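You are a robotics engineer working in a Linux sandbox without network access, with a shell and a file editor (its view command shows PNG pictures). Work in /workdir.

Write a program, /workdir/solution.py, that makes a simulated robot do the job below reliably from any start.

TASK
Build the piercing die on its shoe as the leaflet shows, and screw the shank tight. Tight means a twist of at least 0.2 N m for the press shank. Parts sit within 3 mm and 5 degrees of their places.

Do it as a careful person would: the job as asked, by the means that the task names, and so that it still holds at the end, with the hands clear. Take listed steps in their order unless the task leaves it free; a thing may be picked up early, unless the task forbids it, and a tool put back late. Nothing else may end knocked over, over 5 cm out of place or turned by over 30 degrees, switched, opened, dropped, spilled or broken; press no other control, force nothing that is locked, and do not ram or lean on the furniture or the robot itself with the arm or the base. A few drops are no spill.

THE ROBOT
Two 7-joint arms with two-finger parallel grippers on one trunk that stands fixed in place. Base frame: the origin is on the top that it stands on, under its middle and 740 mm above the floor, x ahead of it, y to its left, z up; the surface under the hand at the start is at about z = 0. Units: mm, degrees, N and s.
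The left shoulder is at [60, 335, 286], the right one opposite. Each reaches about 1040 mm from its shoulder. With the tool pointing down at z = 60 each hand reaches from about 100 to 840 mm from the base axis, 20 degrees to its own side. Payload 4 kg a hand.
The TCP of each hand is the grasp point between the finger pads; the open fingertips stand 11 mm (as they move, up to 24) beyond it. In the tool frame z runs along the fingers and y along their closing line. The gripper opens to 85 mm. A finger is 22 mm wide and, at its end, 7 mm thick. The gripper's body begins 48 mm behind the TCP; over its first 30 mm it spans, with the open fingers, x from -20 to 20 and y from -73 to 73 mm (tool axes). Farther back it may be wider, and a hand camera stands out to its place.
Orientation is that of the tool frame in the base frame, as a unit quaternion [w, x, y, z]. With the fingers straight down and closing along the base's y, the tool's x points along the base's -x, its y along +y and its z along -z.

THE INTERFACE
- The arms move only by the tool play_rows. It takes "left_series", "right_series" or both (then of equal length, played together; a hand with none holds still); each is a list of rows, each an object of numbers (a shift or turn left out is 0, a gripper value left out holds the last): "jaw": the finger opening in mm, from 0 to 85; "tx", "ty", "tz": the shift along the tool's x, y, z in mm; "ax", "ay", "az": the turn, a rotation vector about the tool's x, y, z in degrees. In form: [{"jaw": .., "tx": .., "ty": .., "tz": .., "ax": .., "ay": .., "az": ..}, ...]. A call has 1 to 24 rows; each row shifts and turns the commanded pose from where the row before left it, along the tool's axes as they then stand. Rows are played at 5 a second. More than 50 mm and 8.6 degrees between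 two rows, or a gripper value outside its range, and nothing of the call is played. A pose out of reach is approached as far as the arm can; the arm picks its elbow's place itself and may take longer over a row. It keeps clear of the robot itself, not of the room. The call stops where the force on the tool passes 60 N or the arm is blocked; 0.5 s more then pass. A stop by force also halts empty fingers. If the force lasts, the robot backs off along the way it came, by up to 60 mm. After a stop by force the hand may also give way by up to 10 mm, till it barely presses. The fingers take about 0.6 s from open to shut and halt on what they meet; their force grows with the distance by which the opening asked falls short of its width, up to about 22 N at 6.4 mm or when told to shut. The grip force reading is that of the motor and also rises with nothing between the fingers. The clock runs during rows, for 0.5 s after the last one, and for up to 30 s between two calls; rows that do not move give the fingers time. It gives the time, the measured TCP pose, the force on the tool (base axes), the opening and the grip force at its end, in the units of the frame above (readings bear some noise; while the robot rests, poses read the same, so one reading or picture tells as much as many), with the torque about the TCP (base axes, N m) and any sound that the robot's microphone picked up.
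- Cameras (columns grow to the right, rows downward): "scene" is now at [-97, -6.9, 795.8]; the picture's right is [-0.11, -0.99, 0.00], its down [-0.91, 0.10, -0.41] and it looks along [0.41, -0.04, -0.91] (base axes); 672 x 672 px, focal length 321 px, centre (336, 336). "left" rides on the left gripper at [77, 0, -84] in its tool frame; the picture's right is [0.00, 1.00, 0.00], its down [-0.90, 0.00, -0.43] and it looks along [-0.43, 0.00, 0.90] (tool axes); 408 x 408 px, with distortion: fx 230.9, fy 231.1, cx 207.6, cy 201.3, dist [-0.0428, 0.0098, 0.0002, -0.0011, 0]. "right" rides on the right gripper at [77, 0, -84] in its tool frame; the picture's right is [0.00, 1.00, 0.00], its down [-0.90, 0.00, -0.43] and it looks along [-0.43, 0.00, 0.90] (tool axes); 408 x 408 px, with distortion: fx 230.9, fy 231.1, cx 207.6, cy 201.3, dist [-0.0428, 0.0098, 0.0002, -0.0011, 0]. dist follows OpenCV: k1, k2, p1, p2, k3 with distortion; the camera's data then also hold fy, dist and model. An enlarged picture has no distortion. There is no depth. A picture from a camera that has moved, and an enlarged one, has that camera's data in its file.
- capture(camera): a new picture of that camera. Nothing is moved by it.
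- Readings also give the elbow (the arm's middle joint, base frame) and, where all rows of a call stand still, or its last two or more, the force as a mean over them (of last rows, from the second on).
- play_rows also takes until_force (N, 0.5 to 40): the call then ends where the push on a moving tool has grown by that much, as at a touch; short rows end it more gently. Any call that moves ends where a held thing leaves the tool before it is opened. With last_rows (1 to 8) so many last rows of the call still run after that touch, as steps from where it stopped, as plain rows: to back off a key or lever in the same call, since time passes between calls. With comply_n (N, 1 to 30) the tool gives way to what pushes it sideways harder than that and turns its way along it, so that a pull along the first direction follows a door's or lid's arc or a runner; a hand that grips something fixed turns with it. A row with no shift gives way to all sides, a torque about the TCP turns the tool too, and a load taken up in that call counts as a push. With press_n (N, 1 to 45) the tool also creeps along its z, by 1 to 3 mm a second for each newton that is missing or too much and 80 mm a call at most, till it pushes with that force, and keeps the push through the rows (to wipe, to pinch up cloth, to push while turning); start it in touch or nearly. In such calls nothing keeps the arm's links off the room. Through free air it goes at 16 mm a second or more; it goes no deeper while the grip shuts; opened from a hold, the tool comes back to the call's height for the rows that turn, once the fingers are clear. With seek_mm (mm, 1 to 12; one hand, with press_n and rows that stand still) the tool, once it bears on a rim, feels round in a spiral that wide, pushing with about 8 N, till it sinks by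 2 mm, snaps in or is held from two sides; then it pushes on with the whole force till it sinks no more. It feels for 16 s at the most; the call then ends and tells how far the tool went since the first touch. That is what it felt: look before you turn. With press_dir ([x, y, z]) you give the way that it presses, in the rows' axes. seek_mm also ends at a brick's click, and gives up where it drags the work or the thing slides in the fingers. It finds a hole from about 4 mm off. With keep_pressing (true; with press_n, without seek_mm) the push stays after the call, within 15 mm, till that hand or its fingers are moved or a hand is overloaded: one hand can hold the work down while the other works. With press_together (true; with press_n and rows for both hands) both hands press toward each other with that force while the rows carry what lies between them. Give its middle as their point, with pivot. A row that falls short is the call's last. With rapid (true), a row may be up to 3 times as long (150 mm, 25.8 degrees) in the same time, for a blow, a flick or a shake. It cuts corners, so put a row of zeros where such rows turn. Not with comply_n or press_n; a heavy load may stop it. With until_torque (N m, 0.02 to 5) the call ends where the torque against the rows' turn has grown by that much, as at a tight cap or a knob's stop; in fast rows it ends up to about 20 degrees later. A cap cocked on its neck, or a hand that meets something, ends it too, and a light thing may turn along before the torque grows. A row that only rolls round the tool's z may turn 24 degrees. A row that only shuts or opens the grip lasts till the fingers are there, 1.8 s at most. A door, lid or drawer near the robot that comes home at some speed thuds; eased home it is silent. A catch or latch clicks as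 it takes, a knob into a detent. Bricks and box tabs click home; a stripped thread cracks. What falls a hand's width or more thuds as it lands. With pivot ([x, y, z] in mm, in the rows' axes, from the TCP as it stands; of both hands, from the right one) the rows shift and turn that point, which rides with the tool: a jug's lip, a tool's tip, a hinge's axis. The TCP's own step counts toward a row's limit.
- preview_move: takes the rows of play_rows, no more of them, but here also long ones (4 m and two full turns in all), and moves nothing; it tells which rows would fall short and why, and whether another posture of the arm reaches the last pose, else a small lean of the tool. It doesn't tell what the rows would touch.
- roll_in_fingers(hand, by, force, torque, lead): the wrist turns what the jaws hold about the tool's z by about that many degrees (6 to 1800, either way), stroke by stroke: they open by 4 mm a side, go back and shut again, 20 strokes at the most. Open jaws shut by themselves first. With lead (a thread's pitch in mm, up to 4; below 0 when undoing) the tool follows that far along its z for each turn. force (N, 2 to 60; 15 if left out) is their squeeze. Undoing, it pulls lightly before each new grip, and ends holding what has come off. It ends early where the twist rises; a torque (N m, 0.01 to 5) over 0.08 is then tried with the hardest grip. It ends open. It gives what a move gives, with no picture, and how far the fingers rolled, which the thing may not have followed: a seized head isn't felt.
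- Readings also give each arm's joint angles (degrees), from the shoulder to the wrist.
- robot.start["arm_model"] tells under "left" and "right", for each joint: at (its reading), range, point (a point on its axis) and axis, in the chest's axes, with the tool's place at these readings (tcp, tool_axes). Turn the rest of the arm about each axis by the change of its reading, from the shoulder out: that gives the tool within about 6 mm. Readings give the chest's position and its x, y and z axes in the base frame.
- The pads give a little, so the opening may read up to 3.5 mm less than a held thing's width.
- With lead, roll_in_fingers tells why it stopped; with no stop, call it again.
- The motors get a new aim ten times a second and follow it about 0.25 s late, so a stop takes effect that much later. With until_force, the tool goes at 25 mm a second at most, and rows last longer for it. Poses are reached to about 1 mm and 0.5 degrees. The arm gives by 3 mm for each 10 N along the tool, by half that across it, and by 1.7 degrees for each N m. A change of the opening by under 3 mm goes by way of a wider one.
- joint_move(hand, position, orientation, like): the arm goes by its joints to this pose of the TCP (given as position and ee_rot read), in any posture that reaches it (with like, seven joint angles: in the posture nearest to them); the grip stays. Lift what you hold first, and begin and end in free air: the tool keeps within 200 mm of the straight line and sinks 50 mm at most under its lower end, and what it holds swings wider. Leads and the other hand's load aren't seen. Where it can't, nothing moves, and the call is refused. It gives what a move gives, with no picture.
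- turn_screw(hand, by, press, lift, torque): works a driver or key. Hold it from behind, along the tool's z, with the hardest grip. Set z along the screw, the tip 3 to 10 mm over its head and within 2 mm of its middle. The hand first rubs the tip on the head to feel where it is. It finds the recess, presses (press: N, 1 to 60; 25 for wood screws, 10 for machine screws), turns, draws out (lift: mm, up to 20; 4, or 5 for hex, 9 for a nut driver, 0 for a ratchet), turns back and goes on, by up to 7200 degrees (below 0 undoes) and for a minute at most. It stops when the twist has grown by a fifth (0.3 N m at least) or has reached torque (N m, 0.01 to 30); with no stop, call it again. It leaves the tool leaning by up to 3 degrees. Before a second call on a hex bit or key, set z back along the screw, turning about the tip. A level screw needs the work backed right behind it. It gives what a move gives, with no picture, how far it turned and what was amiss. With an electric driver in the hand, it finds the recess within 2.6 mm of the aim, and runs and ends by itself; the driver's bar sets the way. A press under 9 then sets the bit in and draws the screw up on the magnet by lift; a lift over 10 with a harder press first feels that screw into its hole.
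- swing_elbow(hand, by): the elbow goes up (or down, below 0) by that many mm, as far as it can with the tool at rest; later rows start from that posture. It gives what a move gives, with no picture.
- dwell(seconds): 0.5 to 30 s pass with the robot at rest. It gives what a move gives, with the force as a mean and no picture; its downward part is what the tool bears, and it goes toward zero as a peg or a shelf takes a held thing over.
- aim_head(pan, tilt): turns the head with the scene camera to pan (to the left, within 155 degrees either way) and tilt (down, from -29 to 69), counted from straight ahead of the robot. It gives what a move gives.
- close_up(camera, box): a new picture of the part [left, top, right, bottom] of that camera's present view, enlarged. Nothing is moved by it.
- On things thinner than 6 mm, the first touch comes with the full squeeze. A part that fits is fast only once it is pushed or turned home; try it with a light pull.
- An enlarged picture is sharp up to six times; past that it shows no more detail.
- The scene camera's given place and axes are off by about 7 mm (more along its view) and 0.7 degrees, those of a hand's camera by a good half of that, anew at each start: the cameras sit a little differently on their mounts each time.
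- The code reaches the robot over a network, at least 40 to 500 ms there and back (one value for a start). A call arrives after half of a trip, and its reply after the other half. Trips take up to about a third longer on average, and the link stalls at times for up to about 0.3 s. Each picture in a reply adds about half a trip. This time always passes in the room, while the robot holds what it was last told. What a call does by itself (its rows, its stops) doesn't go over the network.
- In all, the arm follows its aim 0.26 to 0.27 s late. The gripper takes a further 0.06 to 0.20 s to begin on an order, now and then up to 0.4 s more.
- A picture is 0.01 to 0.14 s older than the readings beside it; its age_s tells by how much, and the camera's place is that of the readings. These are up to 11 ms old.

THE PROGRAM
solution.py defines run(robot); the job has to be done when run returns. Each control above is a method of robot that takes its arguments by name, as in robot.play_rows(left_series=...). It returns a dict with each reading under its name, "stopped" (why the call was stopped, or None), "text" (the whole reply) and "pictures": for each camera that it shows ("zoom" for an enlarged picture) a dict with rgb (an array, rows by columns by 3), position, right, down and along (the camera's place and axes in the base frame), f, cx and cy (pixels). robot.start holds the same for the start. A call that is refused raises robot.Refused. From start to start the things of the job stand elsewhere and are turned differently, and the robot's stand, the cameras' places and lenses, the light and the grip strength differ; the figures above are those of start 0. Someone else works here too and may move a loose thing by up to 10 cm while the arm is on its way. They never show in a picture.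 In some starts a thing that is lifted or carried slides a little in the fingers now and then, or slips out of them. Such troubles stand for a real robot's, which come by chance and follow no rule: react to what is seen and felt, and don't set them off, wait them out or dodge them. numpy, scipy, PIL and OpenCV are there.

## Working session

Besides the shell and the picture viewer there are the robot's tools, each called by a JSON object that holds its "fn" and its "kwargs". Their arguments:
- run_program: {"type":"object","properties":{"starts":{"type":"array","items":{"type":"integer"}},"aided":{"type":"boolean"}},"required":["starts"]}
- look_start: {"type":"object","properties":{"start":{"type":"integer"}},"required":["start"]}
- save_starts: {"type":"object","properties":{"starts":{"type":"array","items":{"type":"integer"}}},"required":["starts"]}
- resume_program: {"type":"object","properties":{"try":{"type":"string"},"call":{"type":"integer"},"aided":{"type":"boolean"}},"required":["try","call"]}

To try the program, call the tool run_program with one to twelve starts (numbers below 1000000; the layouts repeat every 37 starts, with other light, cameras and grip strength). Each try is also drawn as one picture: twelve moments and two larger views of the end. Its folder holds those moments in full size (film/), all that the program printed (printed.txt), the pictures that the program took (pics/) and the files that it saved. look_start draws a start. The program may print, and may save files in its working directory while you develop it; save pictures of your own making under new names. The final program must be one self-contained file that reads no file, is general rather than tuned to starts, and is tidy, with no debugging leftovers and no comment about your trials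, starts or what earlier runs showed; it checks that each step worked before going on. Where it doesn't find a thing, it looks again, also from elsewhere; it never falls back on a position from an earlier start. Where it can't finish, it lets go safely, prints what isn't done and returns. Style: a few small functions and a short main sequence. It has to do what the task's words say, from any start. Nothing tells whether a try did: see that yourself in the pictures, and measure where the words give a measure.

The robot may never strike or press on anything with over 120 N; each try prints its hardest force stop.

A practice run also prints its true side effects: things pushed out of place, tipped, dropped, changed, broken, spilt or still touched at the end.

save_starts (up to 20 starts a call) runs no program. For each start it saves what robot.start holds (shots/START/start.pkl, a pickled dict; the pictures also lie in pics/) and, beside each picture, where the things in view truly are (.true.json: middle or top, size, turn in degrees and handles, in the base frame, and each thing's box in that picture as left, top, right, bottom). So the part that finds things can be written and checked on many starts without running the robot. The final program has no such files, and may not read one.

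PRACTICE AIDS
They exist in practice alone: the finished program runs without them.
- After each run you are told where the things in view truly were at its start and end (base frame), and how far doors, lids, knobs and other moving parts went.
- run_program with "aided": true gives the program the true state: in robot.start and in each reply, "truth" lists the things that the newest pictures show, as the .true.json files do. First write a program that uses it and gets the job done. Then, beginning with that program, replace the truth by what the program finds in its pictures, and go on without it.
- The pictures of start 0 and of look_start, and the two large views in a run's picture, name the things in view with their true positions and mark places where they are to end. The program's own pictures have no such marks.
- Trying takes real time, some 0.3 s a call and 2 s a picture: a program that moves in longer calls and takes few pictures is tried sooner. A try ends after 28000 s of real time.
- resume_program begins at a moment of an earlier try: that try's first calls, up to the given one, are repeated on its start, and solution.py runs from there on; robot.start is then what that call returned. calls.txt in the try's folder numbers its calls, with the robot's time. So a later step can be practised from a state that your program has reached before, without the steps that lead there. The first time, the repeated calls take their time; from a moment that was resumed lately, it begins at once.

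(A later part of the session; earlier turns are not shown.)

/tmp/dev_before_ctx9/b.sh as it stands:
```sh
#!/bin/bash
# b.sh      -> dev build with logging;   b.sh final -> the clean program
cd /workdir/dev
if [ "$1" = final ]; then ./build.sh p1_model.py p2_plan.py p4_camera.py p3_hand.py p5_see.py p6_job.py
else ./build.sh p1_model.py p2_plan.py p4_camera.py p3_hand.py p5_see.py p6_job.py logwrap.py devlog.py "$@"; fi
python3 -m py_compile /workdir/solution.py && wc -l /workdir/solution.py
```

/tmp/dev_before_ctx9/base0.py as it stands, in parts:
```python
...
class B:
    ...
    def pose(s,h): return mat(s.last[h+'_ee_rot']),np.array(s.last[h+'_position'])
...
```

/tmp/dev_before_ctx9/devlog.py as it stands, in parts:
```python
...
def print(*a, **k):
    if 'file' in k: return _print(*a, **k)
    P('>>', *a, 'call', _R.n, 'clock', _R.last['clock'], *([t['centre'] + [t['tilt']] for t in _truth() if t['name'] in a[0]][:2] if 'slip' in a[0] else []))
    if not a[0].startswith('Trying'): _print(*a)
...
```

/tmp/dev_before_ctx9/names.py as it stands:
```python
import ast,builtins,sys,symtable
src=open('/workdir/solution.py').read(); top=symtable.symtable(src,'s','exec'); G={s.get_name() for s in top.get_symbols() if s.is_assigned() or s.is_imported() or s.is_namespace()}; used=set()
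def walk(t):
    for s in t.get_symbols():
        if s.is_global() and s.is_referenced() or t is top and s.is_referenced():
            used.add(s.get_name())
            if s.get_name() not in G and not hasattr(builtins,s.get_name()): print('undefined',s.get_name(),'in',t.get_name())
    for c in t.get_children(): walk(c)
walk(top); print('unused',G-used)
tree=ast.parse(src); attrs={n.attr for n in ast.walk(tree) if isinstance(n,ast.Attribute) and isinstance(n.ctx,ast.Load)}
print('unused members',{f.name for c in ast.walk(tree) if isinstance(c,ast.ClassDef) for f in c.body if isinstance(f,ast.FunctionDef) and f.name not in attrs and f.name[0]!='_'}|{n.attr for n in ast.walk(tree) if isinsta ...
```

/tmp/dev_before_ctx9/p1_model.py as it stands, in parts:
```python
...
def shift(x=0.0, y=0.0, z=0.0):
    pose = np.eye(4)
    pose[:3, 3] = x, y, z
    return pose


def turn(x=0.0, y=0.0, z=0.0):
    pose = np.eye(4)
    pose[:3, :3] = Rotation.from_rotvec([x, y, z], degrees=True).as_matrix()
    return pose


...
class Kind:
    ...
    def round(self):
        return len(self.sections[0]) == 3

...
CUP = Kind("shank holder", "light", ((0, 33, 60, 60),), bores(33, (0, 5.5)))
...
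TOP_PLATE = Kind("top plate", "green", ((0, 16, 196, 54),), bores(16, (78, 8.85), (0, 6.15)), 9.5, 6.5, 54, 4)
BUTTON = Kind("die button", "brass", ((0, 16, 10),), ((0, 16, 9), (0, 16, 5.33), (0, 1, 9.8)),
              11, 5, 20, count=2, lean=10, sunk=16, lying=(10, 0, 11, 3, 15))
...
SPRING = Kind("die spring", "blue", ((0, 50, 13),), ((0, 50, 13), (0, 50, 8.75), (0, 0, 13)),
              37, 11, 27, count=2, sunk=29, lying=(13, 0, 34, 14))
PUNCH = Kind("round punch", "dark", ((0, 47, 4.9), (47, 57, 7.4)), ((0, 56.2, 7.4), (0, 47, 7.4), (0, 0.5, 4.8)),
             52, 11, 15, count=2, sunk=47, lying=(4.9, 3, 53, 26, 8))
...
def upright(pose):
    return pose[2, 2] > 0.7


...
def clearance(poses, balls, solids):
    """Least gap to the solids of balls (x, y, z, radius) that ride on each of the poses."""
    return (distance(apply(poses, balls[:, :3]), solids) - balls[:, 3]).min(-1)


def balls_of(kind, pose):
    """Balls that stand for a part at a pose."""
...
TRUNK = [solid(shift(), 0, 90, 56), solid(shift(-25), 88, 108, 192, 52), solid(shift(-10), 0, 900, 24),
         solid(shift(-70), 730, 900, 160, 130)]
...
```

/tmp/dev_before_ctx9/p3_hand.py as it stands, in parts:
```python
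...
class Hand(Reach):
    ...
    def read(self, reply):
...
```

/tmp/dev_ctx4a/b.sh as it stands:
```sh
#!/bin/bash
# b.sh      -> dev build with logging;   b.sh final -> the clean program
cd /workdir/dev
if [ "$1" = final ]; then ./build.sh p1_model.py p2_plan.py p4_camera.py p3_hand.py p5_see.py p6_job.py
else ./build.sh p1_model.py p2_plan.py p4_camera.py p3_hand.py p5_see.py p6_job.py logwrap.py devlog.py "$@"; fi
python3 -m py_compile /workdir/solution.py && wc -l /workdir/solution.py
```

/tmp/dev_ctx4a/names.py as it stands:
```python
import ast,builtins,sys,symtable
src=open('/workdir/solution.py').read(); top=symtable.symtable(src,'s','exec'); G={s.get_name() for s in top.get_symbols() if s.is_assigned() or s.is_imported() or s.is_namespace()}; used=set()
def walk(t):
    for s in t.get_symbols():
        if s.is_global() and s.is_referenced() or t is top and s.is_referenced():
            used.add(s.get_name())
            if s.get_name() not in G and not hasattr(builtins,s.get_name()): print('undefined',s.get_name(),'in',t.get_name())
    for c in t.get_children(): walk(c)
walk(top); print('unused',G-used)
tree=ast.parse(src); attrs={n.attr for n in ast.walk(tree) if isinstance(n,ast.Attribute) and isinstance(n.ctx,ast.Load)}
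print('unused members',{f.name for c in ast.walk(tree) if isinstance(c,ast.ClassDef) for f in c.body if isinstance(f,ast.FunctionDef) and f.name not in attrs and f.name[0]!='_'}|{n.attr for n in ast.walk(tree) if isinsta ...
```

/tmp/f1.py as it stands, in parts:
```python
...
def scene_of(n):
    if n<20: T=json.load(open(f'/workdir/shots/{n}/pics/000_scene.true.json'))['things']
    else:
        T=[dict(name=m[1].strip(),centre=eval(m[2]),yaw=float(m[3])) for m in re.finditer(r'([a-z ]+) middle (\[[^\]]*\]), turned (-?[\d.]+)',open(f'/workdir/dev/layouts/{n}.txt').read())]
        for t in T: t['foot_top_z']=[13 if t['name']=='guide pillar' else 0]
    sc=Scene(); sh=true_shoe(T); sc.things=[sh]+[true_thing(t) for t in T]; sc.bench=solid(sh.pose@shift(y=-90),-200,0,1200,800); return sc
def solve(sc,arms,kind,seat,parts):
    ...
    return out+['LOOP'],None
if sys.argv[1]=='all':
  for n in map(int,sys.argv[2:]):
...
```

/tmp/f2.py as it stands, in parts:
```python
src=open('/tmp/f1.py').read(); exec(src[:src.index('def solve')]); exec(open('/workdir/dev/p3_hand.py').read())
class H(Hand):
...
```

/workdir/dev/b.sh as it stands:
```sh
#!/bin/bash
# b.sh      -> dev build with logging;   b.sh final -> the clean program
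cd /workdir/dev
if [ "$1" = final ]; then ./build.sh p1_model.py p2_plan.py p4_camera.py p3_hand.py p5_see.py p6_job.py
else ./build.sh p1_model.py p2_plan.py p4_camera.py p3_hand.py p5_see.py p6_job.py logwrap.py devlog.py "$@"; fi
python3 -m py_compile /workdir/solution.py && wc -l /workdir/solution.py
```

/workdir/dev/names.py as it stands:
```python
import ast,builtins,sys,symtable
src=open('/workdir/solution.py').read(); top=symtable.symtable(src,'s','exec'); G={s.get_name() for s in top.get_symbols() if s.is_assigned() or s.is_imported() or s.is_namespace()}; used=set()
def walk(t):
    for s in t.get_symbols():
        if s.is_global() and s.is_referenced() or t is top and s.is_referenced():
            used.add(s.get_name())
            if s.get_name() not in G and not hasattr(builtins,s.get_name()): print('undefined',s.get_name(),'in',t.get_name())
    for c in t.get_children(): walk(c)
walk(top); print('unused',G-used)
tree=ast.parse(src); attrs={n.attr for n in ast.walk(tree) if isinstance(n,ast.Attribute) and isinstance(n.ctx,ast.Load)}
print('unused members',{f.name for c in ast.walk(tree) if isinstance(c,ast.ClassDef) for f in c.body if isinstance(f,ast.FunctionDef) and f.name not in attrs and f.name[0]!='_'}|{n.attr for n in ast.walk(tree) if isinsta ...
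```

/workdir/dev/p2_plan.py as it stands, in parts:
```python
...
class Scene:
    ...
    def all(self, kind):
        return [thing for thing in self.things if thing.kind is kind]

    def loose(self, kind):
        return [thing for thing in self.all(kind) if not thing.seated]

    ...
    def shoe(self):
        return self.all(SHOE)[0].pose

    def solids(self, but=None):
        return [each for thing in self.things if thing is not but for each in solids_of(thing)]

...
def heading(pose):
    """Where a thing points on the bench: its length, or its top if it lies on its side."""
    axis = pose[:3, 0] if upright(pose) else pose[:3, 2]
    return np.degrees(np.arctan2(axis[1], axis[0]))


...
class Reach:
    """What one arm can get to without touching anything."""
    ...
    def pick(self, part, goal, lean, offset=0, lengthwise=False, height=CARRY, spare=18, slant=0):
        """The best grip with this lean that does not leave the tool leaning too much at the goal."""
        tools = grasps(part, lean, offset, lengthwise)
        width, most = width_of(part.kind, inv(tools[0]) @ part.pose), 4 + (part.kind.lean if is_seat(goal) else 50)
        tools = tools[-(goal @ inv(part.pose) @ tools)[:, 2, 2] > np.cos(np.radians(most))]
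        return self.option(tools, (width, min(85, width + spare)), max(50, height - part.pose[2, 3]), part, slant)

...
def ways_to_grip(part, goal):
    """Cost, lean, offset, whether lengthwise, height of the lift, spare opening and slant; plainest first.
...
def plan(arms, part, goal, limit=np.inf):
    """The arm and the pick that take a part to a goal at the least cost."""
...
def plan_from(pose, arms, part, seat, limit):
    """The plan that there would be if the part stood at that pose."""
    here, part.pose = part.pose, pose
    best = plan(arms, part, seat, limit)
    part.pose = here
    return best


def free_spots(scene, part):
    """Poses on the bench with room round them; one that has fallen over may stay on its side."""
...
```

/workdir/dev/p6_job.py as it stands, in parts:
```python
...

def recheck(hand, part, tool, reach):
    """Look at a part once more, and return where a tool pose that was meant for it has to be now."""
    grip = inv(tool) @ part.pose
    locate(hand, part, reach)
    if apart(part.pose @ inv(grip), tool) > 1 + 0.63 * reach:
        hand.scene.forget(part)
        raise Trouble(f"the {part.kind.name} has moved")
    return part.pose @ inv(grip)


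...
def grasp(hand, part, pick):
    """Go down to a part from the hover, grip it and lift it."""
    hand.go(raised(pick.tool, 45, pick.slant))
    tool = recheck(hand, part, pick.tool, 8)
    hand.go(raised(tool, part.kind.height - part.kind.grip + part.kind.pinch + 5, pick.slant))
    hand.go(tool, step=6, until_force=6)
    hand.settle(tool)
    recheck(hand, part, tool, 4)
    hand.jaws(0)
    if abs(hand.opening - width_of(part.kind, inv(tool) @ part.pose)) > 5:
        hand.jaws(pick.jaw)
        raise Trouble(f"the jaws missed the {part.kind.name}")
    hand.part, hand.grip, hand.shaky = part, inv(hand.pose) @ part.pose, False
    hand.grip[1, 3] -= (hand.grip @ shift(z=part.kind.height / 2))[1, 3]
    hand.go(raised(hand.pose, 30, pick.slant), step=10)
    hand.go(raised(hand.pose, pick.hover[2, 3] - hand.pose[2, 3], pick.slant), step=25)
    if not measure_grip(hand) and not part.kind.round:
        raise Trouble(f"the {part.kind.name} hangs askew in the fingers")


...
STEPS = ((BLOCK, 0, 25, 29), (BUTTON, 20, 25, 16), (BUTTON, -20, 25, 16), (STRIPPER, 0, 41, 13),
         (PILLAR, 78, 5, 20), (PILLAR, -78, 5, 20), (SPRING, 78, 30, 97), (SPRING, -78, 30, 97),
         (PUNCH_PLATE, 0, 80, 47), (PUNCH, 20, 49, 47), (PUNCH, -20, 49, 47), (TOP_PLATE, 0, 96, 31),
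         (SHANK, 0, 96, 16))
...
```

```bash
cd /workdir; export OMP_NUM_THREADS=1; sed -i 's/def recheck(hand, part, tool, reach):/def recheck(hand, part, tool, reach, leeway):/; s/> 1 + 0.63 \* reach:/> leeway:/; s/recheck(hand, part, pick.tool, 8)/recheck(hand, part, pick.tool, 8, 6)/; s/recheck(hand, part, tool, 4)/recheck(hand, part, tool, 4, 3.5)/' dev/p6_job.py; grep -n recheck dev/p6_job.py
cat > /tmp/f4.py <<'E'
src=open('/tmp/f1.py').read(); exec(src[:src.index("if sys.argv[1]=='all'")])
rng=np.random.default_rng(1)
for kind,i in ((BUTTON,1),(SPRING,6),(PUNCH,9)):
  for other in (PUNCH,SPRING,TOP_PLATE,CUP):
    for _ in range(2):
        n=rng.integers(20); sc=scene_of(n); _,x,z,d=STEPS[i]
        if not sc.all(other) or not sc.all(kind): continue
        part=sc.loose(kind)[0]; o=sc.all(other)[-1]; a=rng.uniform(0,360); B=balls_of(kind,np.eye(4))
        if o is part: continue
        for r in np.arange(5,150,.5):
            part.pose=shift(*o.pose[:2,3])@turn(z=a)@shift(r)
            if clearance(part.pose[None],B,sc.solids(but=part))[0]>.3: break
        t0=time.time(); res,b=solve(sc,[Reach(1,sc),Reach(-1,sc)],kind,sc.shoe@shift(x,0,z),[part]); print(n,kind.name,'by',other.name,res,'%.0fs'%(time.time()-t0),flush=True)
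E
(timeout 400 python3 /tmp/f4.py > /tmp/o4.txt 2>&1 &) ; timeout 400 python3 /tmp/f2.py all 28 22 7 14 8 23 24 2>&1 | cut -c1-330; cat /tmp/o4.txt
```

```text
100:def recheck(hand, part, tool, reach, leeway):
148:    tool = recheck(hand, part, pick.tool, 8, 6)
152:    recheck(hand, part, tool, 4, 3.5)
28 50s [('die spring', ['l c9 l-20 BEHIND']), ('punch plate', ['r c24 l-45 DRAG BEHIND', 'l c17 l-20 DRAG BEHIND', 'l c8 l10 BEHIND']), ('press shank', ['l c17 l30'])]
22 11s [('punch plate', ['l c27 l50 STAGE', 'l c1 l-0'])]
7 37s [('die block', ['r c14 l35 DRAG', 'r c7 l20']), ('top plate', ['l c19 l45 DRAG', 'l c18 l35 DRAG', 'l c14 l30'])]
14 31s [('die button', ['l c8 l30 STAGE', 'l c3 l-0']), ('punch plate', ['r c7 l20 DRAG', 'r c2 l10']), ('top plate', ['l c9 l52 DRAG', 'l c6 l35 DRAG', 'r c7 l20'])]
8 4s [('top plate', ['l c21 l50'])]
23 4s [('die button', ['l c6 l-20 STAGE', 'l c3 l-0'])]
24 2s []
9 die button by round punch ['l c8 l-0'] 0s
10 die button by round punch ['r c11 l10'] 0s
16 die button by die spring ['l c9 l-0'] 0s
18 die button by die spring ['r c10 l-0'] 0s
5 die button by top plate ['r c17 l-10'] 0s
16 die button by top plate ['r c16 l-10'] 0s
1 die button by shank holder ['r c15 l-0'] 0s
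0 die button by shank holder ['r c16 l-0'] 1s
16 die spring by round punch ['l c9 l-20'] 0s
6 die spring by round punch ['l c8 l10'] 0s
2 die spring by die spring ['l c4 l-0'] 0s
9 die spring by die spring ['r c7 l-10'] 0s
18 die spring by top plate ['r c2 l-0'] 0s
4 die spring by top plate ['l c7 l40'] 0s
1 die spring by shank holder ['r c9 l-20'] 0s
5 die spring by shank holder ['r c12 l20'] 1s
14 round punch by round punch ['l c8 l20'] 0s
19 round punch by round punch ['l c13 l-0'] 1s
18 round punch by die spring ['l c13 l-40'] 1s
5 round punch by die spring ['l c11 l40'] 1s
8 round punch by top plate ['l c8 l50'] 0s
10 round punch by top plate ['l c11 l50'] 0s
9 round punch by shank holder ['r c2 l-0'] 0s
15 round punch by shank holder ['r c2 l-0'] 0s
```

```bash
cd /workdir; dev/b.sh final; python3 dev/names.py; awk 'length>120' solution.py; cp solution.py /tmp/final_b.py; cp solution.py dev/final_b.txt
```

```text
1563 /workdir/solution.py
unused {'run'}
unused members set()
```

{"fn": "run_program", "kwargs": {"starts": [32,33,34,35,36,139]}}

```text
start 32: the program ran to its end; ended at 749 s after 439 calls; force stops 0; side effects: none; picture: runs/029_start32/film.png
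truly, at the start (base frame, mm): guide pillar middle [400.0, 249.0, 74.0], turned -85.0 degrees; die button middle [206.0, -139.0, 8.0], turned 93.0 degrees; die spring middle [245.0, -266.0, 25.0], turned -36.0 degrees; round punch middle [332.0, 179.0, 6.0], turned 92.0 degrees; guide pillar middle [404.0, 204.0, 74.0], turned -85.0 degrees; die button middle [136.0, 159.0, 8.0], turned -80.0 degrees; die spring middle [517.0, -479.0, 25.0], turned -76.0 degrees; round punch middle [254.0, 85.0, 29.0], turned -121.0 degrees; die block middle [280.0, -10.0, 8.0], turned 179.0 degrees; stripper bridge middle [155.0, 9.0, 7.0], turned -87.0 degrees; punch plate middle [188.0, -476.0, 8.0], turned 122.0 degrees; top plate middle [374.0, -470.0, 8.0], turned -88.0 degrees; press shank middle [259.0, -94.0, 34.0], turned -170.0 degrees; leaflet middle [611.0, -54.0, 133.0], turned -93.0 degrees; pillar holder middle [405.0, 189.0, 17.0], turned -85.0 degrees; shank holder middle [475.0, -400.0, 17.0], turned -90.0 degrees
truly, at the end (base frame, mm): guide pillar middle [390.0, -218.0, 66.0], turned -70.0 degrees; die spring middle [390.0, -62.0, 55.0], turned 24.0 degrees; round punch middle [332.0, 179.0, 6.0], turned 92.0 degrees; guide pillar middle [390.0, -62.0, 66.0], turned -74.0 degrees; round punch middle [390.0, -120.0, 78.0], turned -161.0 degrees; die block middle [390.0, -140.0, 33.0], turned 90.0 degrees; stripper bridge middle [390.0, -140.0, 48.0], turned -90.0 degrees; punch plate middle [390.0, -140.0, 88.0], turned 90.0 degrees; press shank middle [259.0, -94.0, 34.0], turned -170.0 degrees
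Stopped: the round punch is nowhere to be seen. Not done: round punch, top plate, press shank, tightening the shank

start 33: the program ran to its end; ended at 1855 s after 962 calls; force stops 0; side effects: none; picture: runs/029_start33/film.png
truly, at the start (base frame, mm): guide pillar middle [351.0, 353.0, 74.0], turned -91.0 degrees; die button middle [58.0, 71.0, 8.0], turned -139.0 degrees; die spring middle [119.0, -180.0, 25.0], turned 86.0 degrees; round punch middle [124.0, 81.0, 29.0], turned -24.0 degrees; guide pillar middle [350.0, 308.0, 74.0], turned -91.0 degrees; die button middle [211.0, -29.0, 8.0], turned -25.0 degrees; die spring middle [114.0, 16.0, 25.0], turned 122.0 degrees; round punch middle [182.0, 49.0, 29.0], turned -148.0 degrees; die block middle [53.0, 181.0, 8.0], turned 19.0 degrees; stripper bridge middle [229.0, 280.0, 7.0], turned -12.0 degrees; punch plate middle [167.0, -344.0, 8.0], turned 84.0 degrees; top plate middle [277.0, -253.0, 8.0], turned -91.0 degrees; press shank middle [454.0, -279.0, 34.0], turned -157.0 degrees; leaflet middle [510.0, 24.0, 133.0], turned -88.0 degrees; pillar holder middle [350.0, 293.0, 17.0], turned -91.0 degrees; shank holder middle [375.0, -250.0, 17.0], turned -90.0 degrees
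truly, at the end (base frame, mm): guide pillar middle [290.0, -68.0, 66.0], turned -105.0 degrees; die spring middle [290.0, 89.0, 55.0], turned 90.0 degrees; round punch middle [124.0, 81.0, 29.0], turned -24.0 degrees; guide pillar middle [290.0, 88.0, 66.0], turned -90.0 degrees; die button middle [290.0, 30.0, 33.0], turned 13.0 degrees; die spring middle [88.0, 9.0, 13.0], turned 139.0 degrees; round punch middle [182.0, 49.0, 29.0], turned -148.0 degrees; die block middle [290.0, 10.0, 33.0], turned -90.0 degrees; stripper bridge middle [290.0, 10.0, 48.0], turned -90.0 degrees; punch plate middle [167.0, -344.0, 8.0], turned 84.0 degrees; top plate middle [277.0, -253.0, 8.0], turned -91.0 degrees; press shank middle [454.0, -279.0, 34.0], turned -157.0 degrees; pillar holder middle [350.0, 293.0, 17.0], turned -91.0 degrees; leaflet middle [510.0, 24.0, 133.0], turned -88.0 degrees
Trying again: the die button is not where it was.
Trying again: the die spring slipped out of the fingers.
Trying again: no hand can get at the die spring.
Trying again: no hand can get at the die spring.
Trying again: no hand can get at the die spring.
Trying again: no hand can get at the die spring.
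Trying again: no hand can get at the die spring.
Trying again: no hand can get at the die spring.
Trying again: no hand can get at the die spring.
Trying again: no hand can get at the die spring.
Trying again: no hand can get at the die spring.
Trying again: no hand can get at the die spring.
Trying again: no hand can get at the die spring.
Trying again: no hand can get at the die spring.
Trying again: no hand can get at the die spring.
Trying again: no hand can get at the die spring.
Stopped: the die spring could not be seated. Not done: die spring, punch plate, round punch, round punch, top plate, press shank, tightening the shank

start 34: the program ran to its end; ended at 931 s after 498 calls; force stops 0; side effects: none; picture: runs/029_start34/film.png
truly, at the start (base frame, mm): guide pillar middle [206.0, 151.0, 74.0], turned -17.0 degrees; die button middle [204.0, -32.0, 8.0], turned -116.0 degrees; die spring middle [318.0, -30.0, 25.0], turned -132.0 degrees; round punch middle [516.0, -250.0, 29.0], turned 120.0 degrees; guide pillar middle [249.0, 138.0, 74.0], turned -17.0 degrees; die button middle [708.0, -56.0, 8.0], turned -28.0 degrees; die spring middle [508.0, -17.0, 25.0], turned 6.0 degrees; round punch middle [462.0, -41.0, 29.0], turned -163.0 degrees; die block middle [440.0, 145.0, 8.0], turned -123.0 degrees; stripper bridge middle [615.0, -72.0, 7.0], turned 145.0 degrees; punch plate middle [934.0, -119.0, 8.0], turned 143.0 degrees; top plate middle [863.0, 50.0, 8.0], turned 12.0 degrees; press shank middle [646.0, -162.0, 34.0], turned -68.0 degrees; leaflet middle [561.0, 319.0, 133.0], turned -1.0 degrees; pillar holder middle [264.0, 133.0, 17.0], turned -17.0 degrees
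truly, at the end (base frame, mm): guide pillar middle [512.0, 90.0, 66.0], turned -17.0 degrees; die spring middle [511.0, 91.0, 55.0], turned -74.0 degrees; round punch middle [570.0, 90.0, 78.0], turned 167.0 degrees; guide pillar middle [668.0, 90.0, 66.0], turned -87.0 degrees; die button middle [610.0, 90.0, 33.0], turned -13.0 degrees; die spring middle [668.0, 89.0, 55.0], turned 51.0 degrees; round punch middle [610.0, 90.0, 78.0], turned -120.0 degrees; die block middle [590.0, 90.0, 33.0], turned 180.0 degrees; stripper bridge middle [590.0, 90.0, 48.0], turned 180.0 degrees; punch plate middle [590.0, 90.0, 88.0], turned 180.0 degrees; top plate middle [590.0, 90.0, 104.0], turned 0.0 degrees; press shank middle [590.0, 90.0, 120.0], turned -49.0 degrees; leaflet middle [561.0, 319.0, 133.0], turned -1.0 degrees; shank holder middle [850.0, 175.0, 17.0], turned 0.0 degrees; pillar holder middle [264.0, 133.0, 17.0], turned -17.0 degrees
Trying again: the die spring slipped out of the fingers.
The die is built and its shank is tight.

start 35: the program ran to its end; ended at 1179 s after 594 calls; force stops 0; side effects: none; picture: runs/029_start35/film.png
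truly, at the start (base frame, mm): guide pillar middle [414.0, 285.0, 74.0], turned -94.0 degrees; die button middle [194.0, 71.0, 8.0], turned -16.0 degrees; die spring middle [266.0, -128.0, 25.0], turned -157.0 degrees; round punch middle [433.0, -43.0, 29.0], turned 108.0 degrees; guide pillar middle [411.0, 240.0, 74.0], turned -94.0 degrees; die button middle [153.0, 37.0, 8.0], turned 110.0 degrees; die spring middle [260.0, 56.0, 25.0], turned 101.0 degrees; round punch middle [408.0, 64.0, 29.0], turned -117.0 degrees; die block middle [175.0, -89.0, 8.0], turned 8.0 degrees; stripper bridge middle [269.0, 168.0, 7.0], turned -81.0 degrees; punch plate middle [67.0, -192.0, 8.0], turned 168.0 degrees; top plate middle [334.0, -384.0, 8.0], turned -89.0 degrees; press shank middle [253.0, -358.0, 34.0], turned 147.0 degrees; pillar holder middle [410.0, 225.0, 17.0], turned -94.0 degrees; leaflet middle [574.0, -90.0, 133.0], turned -90.0 degrees; shank holder middle [425.0, -350.0, 17.0], turned -90.0 degrees
truly, at the end (base frame, mm): guide pillar middle [340.0, -168.0, 66.0], turned -175.0 degrees; round punch middle [340.0, -110.0, 78.0], turned -15.0 degrees; guide pillar middle [340.0, -12.0, 66.0], turned -94.0 degrees; die spring middle [340.0, -12.0, 55.0], turned 117.0 degrees; round punch middle [340.0, -70.0, 78.0], turned -152.0 degrees; die block middle [340.0, -90.0, 33.0], turned 90.0 degrees; stripper bridge middle [340.0, -90.0, 48.0], turned -90.0 degrees; punch plate middle [340.0, -90.0, 88.0], turned -90.0 degrees; top plate middle [340.0, -90.0, 104.0], turned -90.0 degrees; press shank middle [340.0, -90.0, 120.0], turned 135.0 degrees; leaflet middle [584.0, -91.0, 133.0], turned -91.0 degrees; shank holder middle [425.0, -350.0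, 17.0], turned -90.0 degrees; pillar holder middle [410.0, 225.0, 17.0], turned -94.0 degrees
Trying again: the guide pillar slipped out of the fingers.
Trying again: the guide pillar is not where it was.
Trying again: the round punch slipped out of the fingers.
The die is built and its shank is tight.

start 36: the program ran to its end; ended at 740 s after 459 calls; force stops 0; side effects: none; picture: runs/029_start36/film.png
truly, at the start (base frame, mm): guide pillar middle [456.0, 324.0, 74.0], turned -97.0 degrees; die button middle [337.0, -183.0, 8.0], turned -7.0 degrees; die spring middle [273.0, 223.0, 25.0], turned 142.0 degrees; round punch middle [559.0, 266.0, 29.0], turned -51.0 degrees; guide pillar middle [450.0, 280.0, 74.0], turned -97.0 degrees; die button middle [142.0, 218.0, 8.0], turned -115.0 degrees; die spring middle [281.0, -314.0, 25.0], turned 130.0 degrees; round punch middle [493.0, 432.0, 29.0], turned 121.0 degrees; die block middle [201.0, 61.0, 8.0], turned 16.0 degrees; stripper bridge middle [283.0, 329.0, 7.0], turned 34.0 degrees; punch plate middle [97.0, -190.0, 8.0], turned -4.0 degrees; top plate middle [367.0, -360.0, 8.0], turned 76.0 degrees; press shank middle [266.0, -224.0, 34.0], turned 138.0 degrees; pillar holder middle [448.0, 265.0, 17.0], turned -97.0 degrees; leaflet middle [624.0, 10.0, 133.0], turned -90.0 degrees; shank holder middle [475.0, -250.0, 17.0], turned -90.0 degrees
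truly, at the end (base frame, mm): guide pillar middle [390.0, -68.0, 66.0], turned 174.0 degrees; die spring middle [390.0, 89.0, 55.0], turned 102.0 degrees; round punch middle [390.0, 30.0, 78.0], turned -70.0 degrees; guide pillar middle [390.0, 88.0, 66.0], turned -144.0 degrees; die spring middle [390.0, -67.0, 55.0], turned 135.0 degrees; round punch middle [390.0, -10.0, 78.0], turned 48.0 degrees; die block middle [390.0, 10.0, 33.0], turned -90.0 degrees; stripper bridge middle [390.0, 10.0, 48.0], turned -90.0 degrees; punch plate middle [390.0, 10.0, 88.0], turned 91.0 degrees; top plate middle [390.0, 10.0, 104.0], turned 91.0 degrees; press shank middle [390.0, 10.0, 120.0], turned -176.0 degrees; leaflet middle [624.0, 10.0, 133.0], turned -90.0 degrees; pillar holder middle [448.0, 265.0, 17.0], turned -97.0 degrees; shank holder middle [475.0, -250.0, 17.0], turned -90.0 degrees
The die is built and its shank is tight.

start 139: the program ran to its end; ended at 953 s after 548 calls; force stops 0; side effects: none; picture: runs/029_start139/film.png
truly, at the start (base frame, mm): guide pillar middle [561.0, 236.0, 74.0], turned -119.0 degrees; die button middle [346.0, 177.0, 8.0], turned 152.0 degrees; die spring middle [-6.0, 153.0, 25.0], turned -59.0 degrees; round punch middle [416.0, 20.0, 29.0], turned -54.0 degrees; guide pillar middle [540.0, 196.0, 74.0], turned -119.0 degrees; die button middle [184.0, -132.0, 8.0], turned -68.0 degrees; die spring middle [135.0, -102.0, 25.0], turned -178.0 degrees; round punch middle [425.0, 268.0, 29.0], turned 141.0 degrees; die block middle [281.0, 388.0, 8.0], turned 80.0 degrees; stripper bridge middle [133.0, 70.0, 7.0], turned 57.0 degrees; punch plate middle [-97.0, -71.0, 8.0], turned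 117.0 degrees; top plate middle [17.0, -211.0, 8.0], turned -123.0 degrees; press shank middle [207.0, -360.0, 34.0], turned -128.0 degrees; leaflet middle [432.0, -161.0, 133.0], turned -134.0 degrees; shank holder middle [159.0, -230.0, 17.0], turned -135.0 degrees; pillar holder middle [532.0, 183.0, 17.0], turned -119.0 degrees
truly, at the end (base frame, mm): guide pillar middle [228.0, -41.0, 66.0], turned -149.0 degrees; die button middle [297.0, 28.0, 33.0], turned 169.0 degrees; round punch middle [297.0, 28.0, 78.0], turned -73.0 degrees; guide pillar middle [338.0, 69.0, 66.0], turned -165.0 degrees; die spring middle [228.0, -41.0, 55.0], turned -175.0 degrees; round punch middle [269.0, 0.0, 78.0], turned 83.0 degrees; die block middle [283.0, 14.0, 33.0], turned 45.0 degrees; stripper bridge middle [283.0, 14.0, 48.0], turned 45.0 degrees; punch plate middle [283.0, 14.0, 88.0], turned -135.0 degrees; top plate middle [283.0, 14.0, 104.0], turned -135.0 degrees; press shank middle [283.0, 14.0, 120.0], turned -37.0 degrees; leaflet middle [432.0, -161.0, 133.0], turned -134.0 degrees; shank holder middle [159.0, -230.0, 17.0], turned -135.0 degrees; pillar holder middle [532.0, 183.0, 17.0], turned -119.0 degrees
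Trying again: the die spring is not where it was.
Trying again: the die spring is not where it was.
Trying again: the punch plate is not where it was.
The die is built and its shank is tight.
```

View /workdir/runs/029_start33/film.png

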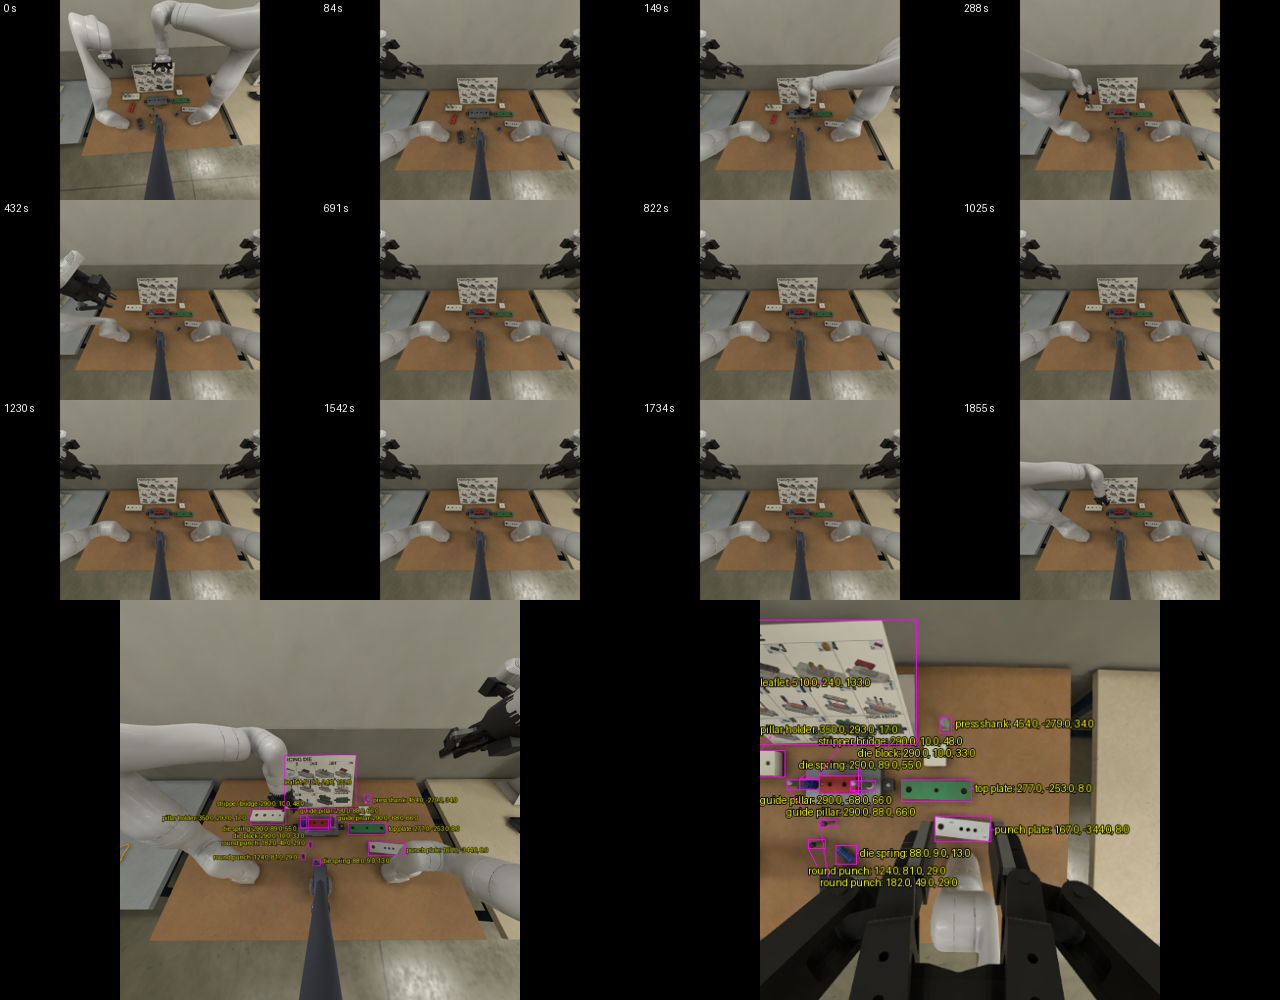

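```bash
cd /workdir; ls runs/029_start33 runs/029_start32; ls runs/029_start33/pics | wc -l; cat dev/calls.py; grep -n "left the tool" runs/029_start33/calls.txt runs/029_start35/calls.txt | cut -c1-300; head -c 600 runs/029_start33/calls.txt; cat /tmp/v1.py; ls dev/layouts
```

```text
runs/029_start32:
calls.txt
film
film.png
pics
printed.txt
solution.py

runs/029_start33:
calls.txt
film
film.png
pics
printed.txt
solution.py
742
import sys
exec(open('/workdir/dev/logs.py').read())
np.set_printoptions(suppress=True,precision=1,linewidth=200)
L=[e for e in load(sys.argv[1]) if e[2]]
for j in range(int(sys.argv[2]),min(len(L),int(sys.argv[3]))+1):
    n,k,r,t=L[j-1]
    if 'left_position' in r:
        h=k.get('hand') or ('left' if 'left_series' in k else 'right'); S=k.get(h+'_series',[])
        print(j,n[:5],h[0],len(S) or '',[a for a in k if a[:5] in('until','press','seek_')][:1] or '',S[0].get('jaw','') if S else '',r[h+'_position'],r[h+'_opening'],'F',r[h+'_contact_force'],'T',r[h+'_ft_torque'][2],np.round(r[h+'_joint angles']).astype(int) if len(sys.argv)>4 else '',(r['stopped'] or '').split(';')[0][-60:])
    else: print(j,n,t and t['tag'])
1 3.5 s joint_move
2 7.0 s joint_move
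3 10.4 s joint_move
4 18.0 s joint_move
5 19.2 s aim_head
6 19.4 s capture
7 19.6 s close_up
8 19.9 s close_up
9 20.1 s close_up
10 20.3 s close_up
11 20.6 s close_up
12 20.8 s close_up
13 30.6 s joint_move
14 30.8 s close_up
15 31.0 s close_up
16 31.2 s close_up
17 36.8 s joint_move
18 37.0 s close_up
19 37.2 s close_up
20 37.4 s close_up
21 39.5 s joint_move
22 39.6 s close_up
23 39.9 s close_up
24 40.1 s close_up
25 45.7 s joint_move
26 45.9 s close_up
27 46.1 s close_up
28 46.3 s close_up
29 49.4 s joint_move
30 52.5 s joint_move
31 55.7 s joint_move
3exec(open('/workdir/dev/vt.py').read())
K={k.name:k for k in LOOSE+(SHOE,LEAFLET)}
def views(d,a,b):
    L=[e for e in load(d) if e[2]]; ims=[]; labs=[]
    for i,e in enumerate(L):
        if a<=i+1<=b and e[0]=='close_up' and e[3] and 'at' in e[3]:
            t=e[3]; last=[x for x in L[:i] if 'left_position' in x[2]][-1][2]; h=e[1]['camera']
            if h=='scene': continue
            v=View(pic(e[2]),t['fix'],finger_solids(tool_of(last,h),last[h+'_opening'])); k=K[t['part']]
            th=[Thing(K[n],p,s) for n,p,s in t['things'] if not(n==t['part'] and apart(p,t['at'])<1)]; others=[s for x in th for s in solids_of(x)] if t['tag']!='held' else []
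            m=match(v,k,t['at'],others); ims.append(draw(v,k,t['at'],others=others)); labs.append(f"{i+1} {t['tag']} {m and round(float(m),2)}")
    return ims,labs
exec(open('/workdir/dev/mont.py').read().split('if __name__')[0])
if __name__=='__main__':
    ims,labs=[],[]
    for a in sys.argv[1:]:
        d,x,y=a.split(':'); i,l=views(d,int(x),int(y)); ims+=i; labs+=l
    mont(ims,'/tmp/m.png',5,300,labs)
20.txt
21.txt
22.txt
23.txt
24.txt
25.txt
26.txt
28.txt
```

```bash
cd /workdir; export OMP_NUM_THREADS=1
echo "guide pillar middle [400.0, 249.0, 74.0], turned -85.0 degrees; die button middle [206.0, -139.0, 8.0], turned 93.0 degrees; die spring middle [245.0, -266.0, 25.0], turned -36.0 degrees; round punch middle [332.0, 179.0, 6.0], turned 92.0 degrees; guide pillar middle [404.0, 204.0, 74.0], turned -85.0 degrees; die button middle [136.0, 159.0, 8.0], turned -80.0 degrees; die spring middle [517.0, -479.0, 25.0], turned -76.0 degrees; round punch middle [254.0, 85.0, 29.0], turned -121.0 degrees; die block middle [280.0, -10.0, 8.0], turned 179.0 degrees; stripper bridge middle [155.0, 9.0, 7.0], turned -87.0 degrees; punch plate middle [188.0, -476.0, 8.0], turned 122.0 degrees; top plate middle [374.0, -470.0, 8.0], turned -88.0 degrees; press shank middle [259.0, -94.0, 34.0], turned -170.0 degrees; leaflet middle [611.0, -54.0, 133.0], turned -93.0 degrees; pillar holder middle [405.0, 189.0, 17.0], turned -85.0 degrees; shank holder middle [475.0, -400.0, 17.0], turned -90.0 degrees" > dev/layouts/32.txt
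echo "guide pillar middle [351.0, 353.0, 74.0], turned -91.0 degrees; die button middle [58.0, 71.0, 8.0], turned -139.0 degrees; die spring middle [119.0, -180.0, 25.0], turned 86.0 degrees; round punch middle [124.0, 81.0, 29.0], turned -24.0 degrees; guide pillar middle [350.0, 308.0, 74.0], turned -91.0 degrees; die button middle [211.0, -29.0, 8.0], turned -25.0 degrees; die spring middle [114.0, 16.0, 25.0], turned 122.0 degrees; round punch middle [182.0, 49.0, 29.0], turned -148.0 degrees; die block middle [53.0, 181.0, 8.0], turned 19.0 degrees; stripper bridge middle [229.0, 280.0, 7.0], turned -12.0 degrees; punch plate middle [167.0, -344.0, 8.0], turned 84.0 degrees; top plate middle [277.0, -253.0, 8.0], turned -91.0 degrees; press shank middle [454.0, -279.0, 34.0], turned -157.0 degrees; leaflet middle [510.0, 24.0, 133.0], turned -88.0 degrees; pillar holder middle [350.0, 293.0, 17.0], turned -91.0 degrees; shank holder middle [375.0, -250.0, 17.0], turned -90.0 degrees" > dev/layouts/33.txt
echo "guide pillar middle [206.0, 151.0, 74.0], turned -17.0 degrees; die button middle [204.0, -32.0, 8.0], turned -116.0 degrees; die spring middle [318.0, -30.0, 25.0], turned -132.0 degrees; round punch middle [516.0, -250.0, 29.0], turned 120.0 degrees; guide pillar middle [249.0, 138.0, 74.0], turned -17.0 degrees; die button middle [708.0, -56.0, 8.0], turned -28.0 degrees; die spring middle [508.0, -17.0, 25.0], turned 6.0 degrees; round punch middle [462.0, -41.0, 29.0], turned -163.0 degrees; die block middle [440.0, 145.0, 8.0], turned -123.0 degrees; stripper bridge middle [615.0, -72.0, 7.0], turned 145.0 degrees; punch plate middle [934.0, -119.0, 8.0], turned 143.0 degrees; top plate middle [863.0, 50.0, 8.0], turned 12.0 degrees; press shank middle [646.0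, -162.0, 34.0], turned -68.0 degrees; leaflet middle [561.0, 319.0, 133.0], turned -1.0 degrees; pillar holder middle [264.0, 133.0, 17.0], turned -17.0 degrees; shank holder middle [850.0, 175.0, 17.0], turned 0.0 degrees" > dev/layouts/34.txt
echo "guide pillar middle [414.0, 285.0, 74.0], turned -94.0 degrees; die button middle [194.0, 71.0, 8.0], turned -16.0 degrees; die spring middle [266.0, -128.0, 25.0], turned -157.0 degrees; round punch middle [433.0, -43.0, 29.0], turned 108.0 degrees; guide pillar middle [411.0, 240.0, 74.0], turned -94.0 degrees; die button middle [153.0, 37.0, 8.0], turned 110.0 degrees; die spring middle [260.0, 56.0, 25.0], turned 101.0 degrees; round punch middle [408.0, 64.0, 29.0], turned -117.0 degrees; die block middle [175.0, -89.0, 8.0], turned 8.0 degrees; stripper bridge middle [269.0, 168.0, 7.0], turned -81.0 degrees; punch plate middle [67.0, -192.0, 8.0], turned 168.0 degrees; top plate middle [334.0, -384.0, 8.0], turned -89.0 degrees; press shank middle [253.0, -358.0, 34.0], turned 147.0 degrees; pillar holder middle [410.0, 225.0, 17.0], turned -94.0 degrees; leaflet middle [574.0, -90.0, 133.0], turned -90.0 degrees; shank holder middle [425.0, -350.0, 17.0], turned -90.0 degrees" > dev/layouts/35.txt
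echo "guide pillar middle [456.0, 324.0, 74.0], turned -97.0 degrees; die button middle [337.0, -183.0, 8.0], turned -7.0 degrees; die spring middle [273.0, 223.0, 25.0], turned 142.0 degrees; round punch middle [559.0, 266.0, 29.0], turned -51.0 degrees; guide pillar middle [450.0, 280.0, 74.0], turned -97.0 degrees; die button middle [142.0, 218.0, 8.0], turned -115.0 degrees; die spring middle [281.0, -314.0, 25.0], turned 130.0 degrees; round punch middle [493.0, 432.0, 29.0], turned 121.0 degrees; die block middle [201.0, 61.0, 8.0], turned 16.0 degrees; stripper bridge middle [283.0, 329.0, 7.0], turned 34.0 degrees; punch plate middle [97.0, -190.0, 8.0], turned -4.0 degrees; top plate middle [367.0, -360.0, 8.0], turned 76.0 degrees; press shank middle [266.0, -224.0, 34.0], turned 138.0 degrees; pillar holder middle [448.0, 265.0, 17.0], turned -97.0 degrees; leaflet middle [624.0, 10.0, 133.0], turned -90.0 degrees; shank holder middle [475.0, -250.0, 17.0], turned -90.0 degrees" > dev/layouts/36.txt
cat > /tmp/f5.py <<'E'
src=open('/tmp/f1.py').read(); exec(src[:src.index("if sys.argv[1]=='all'")])
for hd in map(float,sys.argv[1:]):
    sc=scene_of(33)
    for k,x2,z2,_ in STEPS[:7]:
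        p=sc.loose(k)[0]; p.pose=sc.shoe@shift(-x2,0,z2); p.seated=True
    part=sc.loose(SPRING)[0]; part.pose=shift(88,9)@turn(z=hd)@shift(-25)@SPRING.on_its_side; seat=sc.shoe@shift(78,0,30); arms=[Reach(1,sc),Reach(-1,sc)]
    print('hd',hd,seat[:3,3],'gap trunk',clearance(part.pose[None],balls_of(SPRING,np.eye(4)),TRUNK))
    res=[]
    for base,*way in ways_to_grip(part,part.pose):
        for a in arms:
            o=a.pick(part,part.pose,*way)
            if o.cost<np.inf: res.append((round(base+o.cost,1),a.side,way))
    print(sorted(res)[:8])
    t0=time.time(); print(solve(sc,arms,SPRING,seat,[part])[0],time.time()-t0)
E
python3 /tmp/f5.py 45 225 135 315; ls runs/029_start33/pics | sed -n '200,215p'; ls runs/029_start33/pics | tail -4; cat runs/029_start33/pics/$(ls runs/029_start33/pics | grep json | tail -1)
```

```text
hd 45.0 [290. -68.  30.] gap trunk [4.4]
[(np.float64(11.9), -1, [-20, 0, False, 160, 18, 1]), (np.float64(13.4), -1, [20, 0, False, 160, 18, 1]), (np.float64(13.7), -1, [-30, 0, False, 160, 18, 1]), (np.float64(14.2), -1, [30, 0, False, 160, 18, 1])]
['FAIL'] 5.507832288742065
hd 225.0 [290. -68.  30.] gap trunk [4.4]
[(np.float64(16.9), -1, [-20, -20, False, 160, 18, 1]), (np.float64(18.4), -1, [20, -20, False, 160, 18, 1]), (np.float64(18.8), -1, [-30, -20, False, 160, 18, 1]), (np.float64(19.3), -1, [30, -20, False, 160, 18, 1])]
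['FAIL'] 4.714899778366089
hd 135.0 [290. -68.  30.] gap trunk [7.9]
[(np.float64(17.0), 1, [-20, -20, False, 160, 18, 1]), (np.float64(18.2), 1, [-30, -20, False, 160, 18, 1]), (np.float64(18.6), 1, [20, -20, False, 160, 18, 1]), (np.float64(18.9), 1, [30, -20, False, 160, 18, 1]), (np.float64(21.1), -1, [-30, -9.0, True, 160, 18, 1]), (np.float64(21.3), 1, [40, -20, False, 160, 18, 1]), (np.float64(21.6), -1, [30, -9.0, True, 160, 18, 1]), (np.float64(22.0), 1, [-40, -20, False, 160, 18, 1])]
['FAIL'] 3.357783079147339
hd 315.0 [290. -68.  30.] gap trunk [7.9]
[(np.float64(13.7), 1, [-30, 0, False, 160, 18, 1]), (np.float64(14.3), 1, [30, 0, False, 160, 18, 1]), (np.float64(16.8), 1, [40, 0, False, 160, 18, 1]), (np.float64(17.5), 1, [-40, 0, False, 160, 18, 1]), (np.float64(21.1), -1, [-30, -9.0, True, 160, 18, 1]), (np.float64(21.6), -1, [30, -9.0, True, 160, 18, 1])]
['l c21 l40s'] 0.0942692756652832
289_zoom.png
290_zoom.json
290_zoom.png
293_zoom.json
293_zoom.png
299_zoom.json
299_zoom.png
304_zoom.json
304_zoom.png
309_scene.json
309_scene.png
310_zoom.json
310_zoom.png
311_zoom.json
311_zoom.png
312_zoom.json
994_zoom.json
994_zoom.png
999_zoom.json
999_zoom.png
{"position": [-203.9, -27.7, 284.3], "right": [0.0009, 1.0, 0.0017], "down": [0.7611, -0.0018, 0.6487], "along": [0.6487, 0.0007, -0.7611], "f": 290.9, "cx": 204.5, "cy": 265.1, "age_s": 0.086}
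```

```bash
cd /workdir; export OMP_NUM_THREADS=1
cat > /tmp/f6.py <<'E'
src=open('/tmp/f1.py').read(); exec(src[:src.index("if sys.argv[1]=='all'")])
sc=scene_of(33)
for k,x2,z2,_ in STEPS[:7]:
    p=sc.loose(k)[0]; p.pose=sc.shoe@shift(-x2,0,z2); p.seated=True
part=sc.loose(SPRING)[0]; part.pose=shift(88,9)@turn(z=45)@shift(-25)@SPRING.on_its_side; seat=sc.shoe@shift(78,0,30); arms=[Reach(1,sc),Reach(-1,sc)]
print('self',plan(arms,part,part.pose).cost)
S=free_spots(sc,part); print(len(S))
for spot in S[:40]:
    print(spot[:2,3],round(heading(spot)),upright(spot),'%.1f %.1f'%(plan_from(spot,arms,part,seat,30).cost,plan(arms,part,spot).cost))
E
python3 /tmp/f6.py
```

```text
self inf
55
[180. 230.] 0 True 9.4 inf
[ 110. -120.] 0 True 6.3 inf
[ 460. -400.] 0 True 6.2 inf
[ 390. -400.] 0 True 6.3 inf
[180. 160.] 0 True 7.3 inf
[460. 440.] 0 True 4.7 inf
[ 40. 160.] 0 True 9.5 inf
[460. 370.] 0 True 4.7 inf
[460. 300.] 0 True 5.4 inf
[  40. -190.] 0 True 8.4 inf
[110. 160.] 0 True 7.8 inf
[250. 230.] 0 True 7.3 inf
[ 460. -470.] 0 True 6.2 inf
[ 390. -470.] 0 True 6.1 inf
[250. 440.] 0 True 7.2 inf
[ 180. -120.] 0 True 4.8 inf
[ 320. -470.] 0 True 7.0 inf
[180. -50.] 0 True 4.8 inf
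[250. 300.] 0 True 8.3 inf
[-30. 160.] 0 True 8.9 inf
[460. 510.] 0 True 4.7 inf
[110. -50.] 0 True 6.3 inf
[390. 510.] 0 True 4.7 inf
[ 110. -190.] 0 True 6.9 inf
[180. 440.] 0 True 8.8 inf
[ -30. -190.] 0 True 10.3 inf
[320. 510.] 0 True 5.2 inf
[  40. -120.] 0 True 7.7 inf
[ 180. -190.] 0 True 6.2 inf
[180. 300.] 0 True 10.9 inf
[250. 510.] 0 True 6.6 inf
[250. 370.] 0 True 8.3 inf
[-100. -120.] 0 True 8.4 inf
[110.  20.] 0 True 6.4 inf
[-30. 230.] 0 True 11.5 inf
[-100.  160.] 0 True 7.5 inf
[180. 510.] 0 True 7.4 inf
[-100. -190.] 0 True 9.2 inf
[-100.  230.] 0 True 8.9 inf
[ 390. -330.] 0 True 6.4 inf
```

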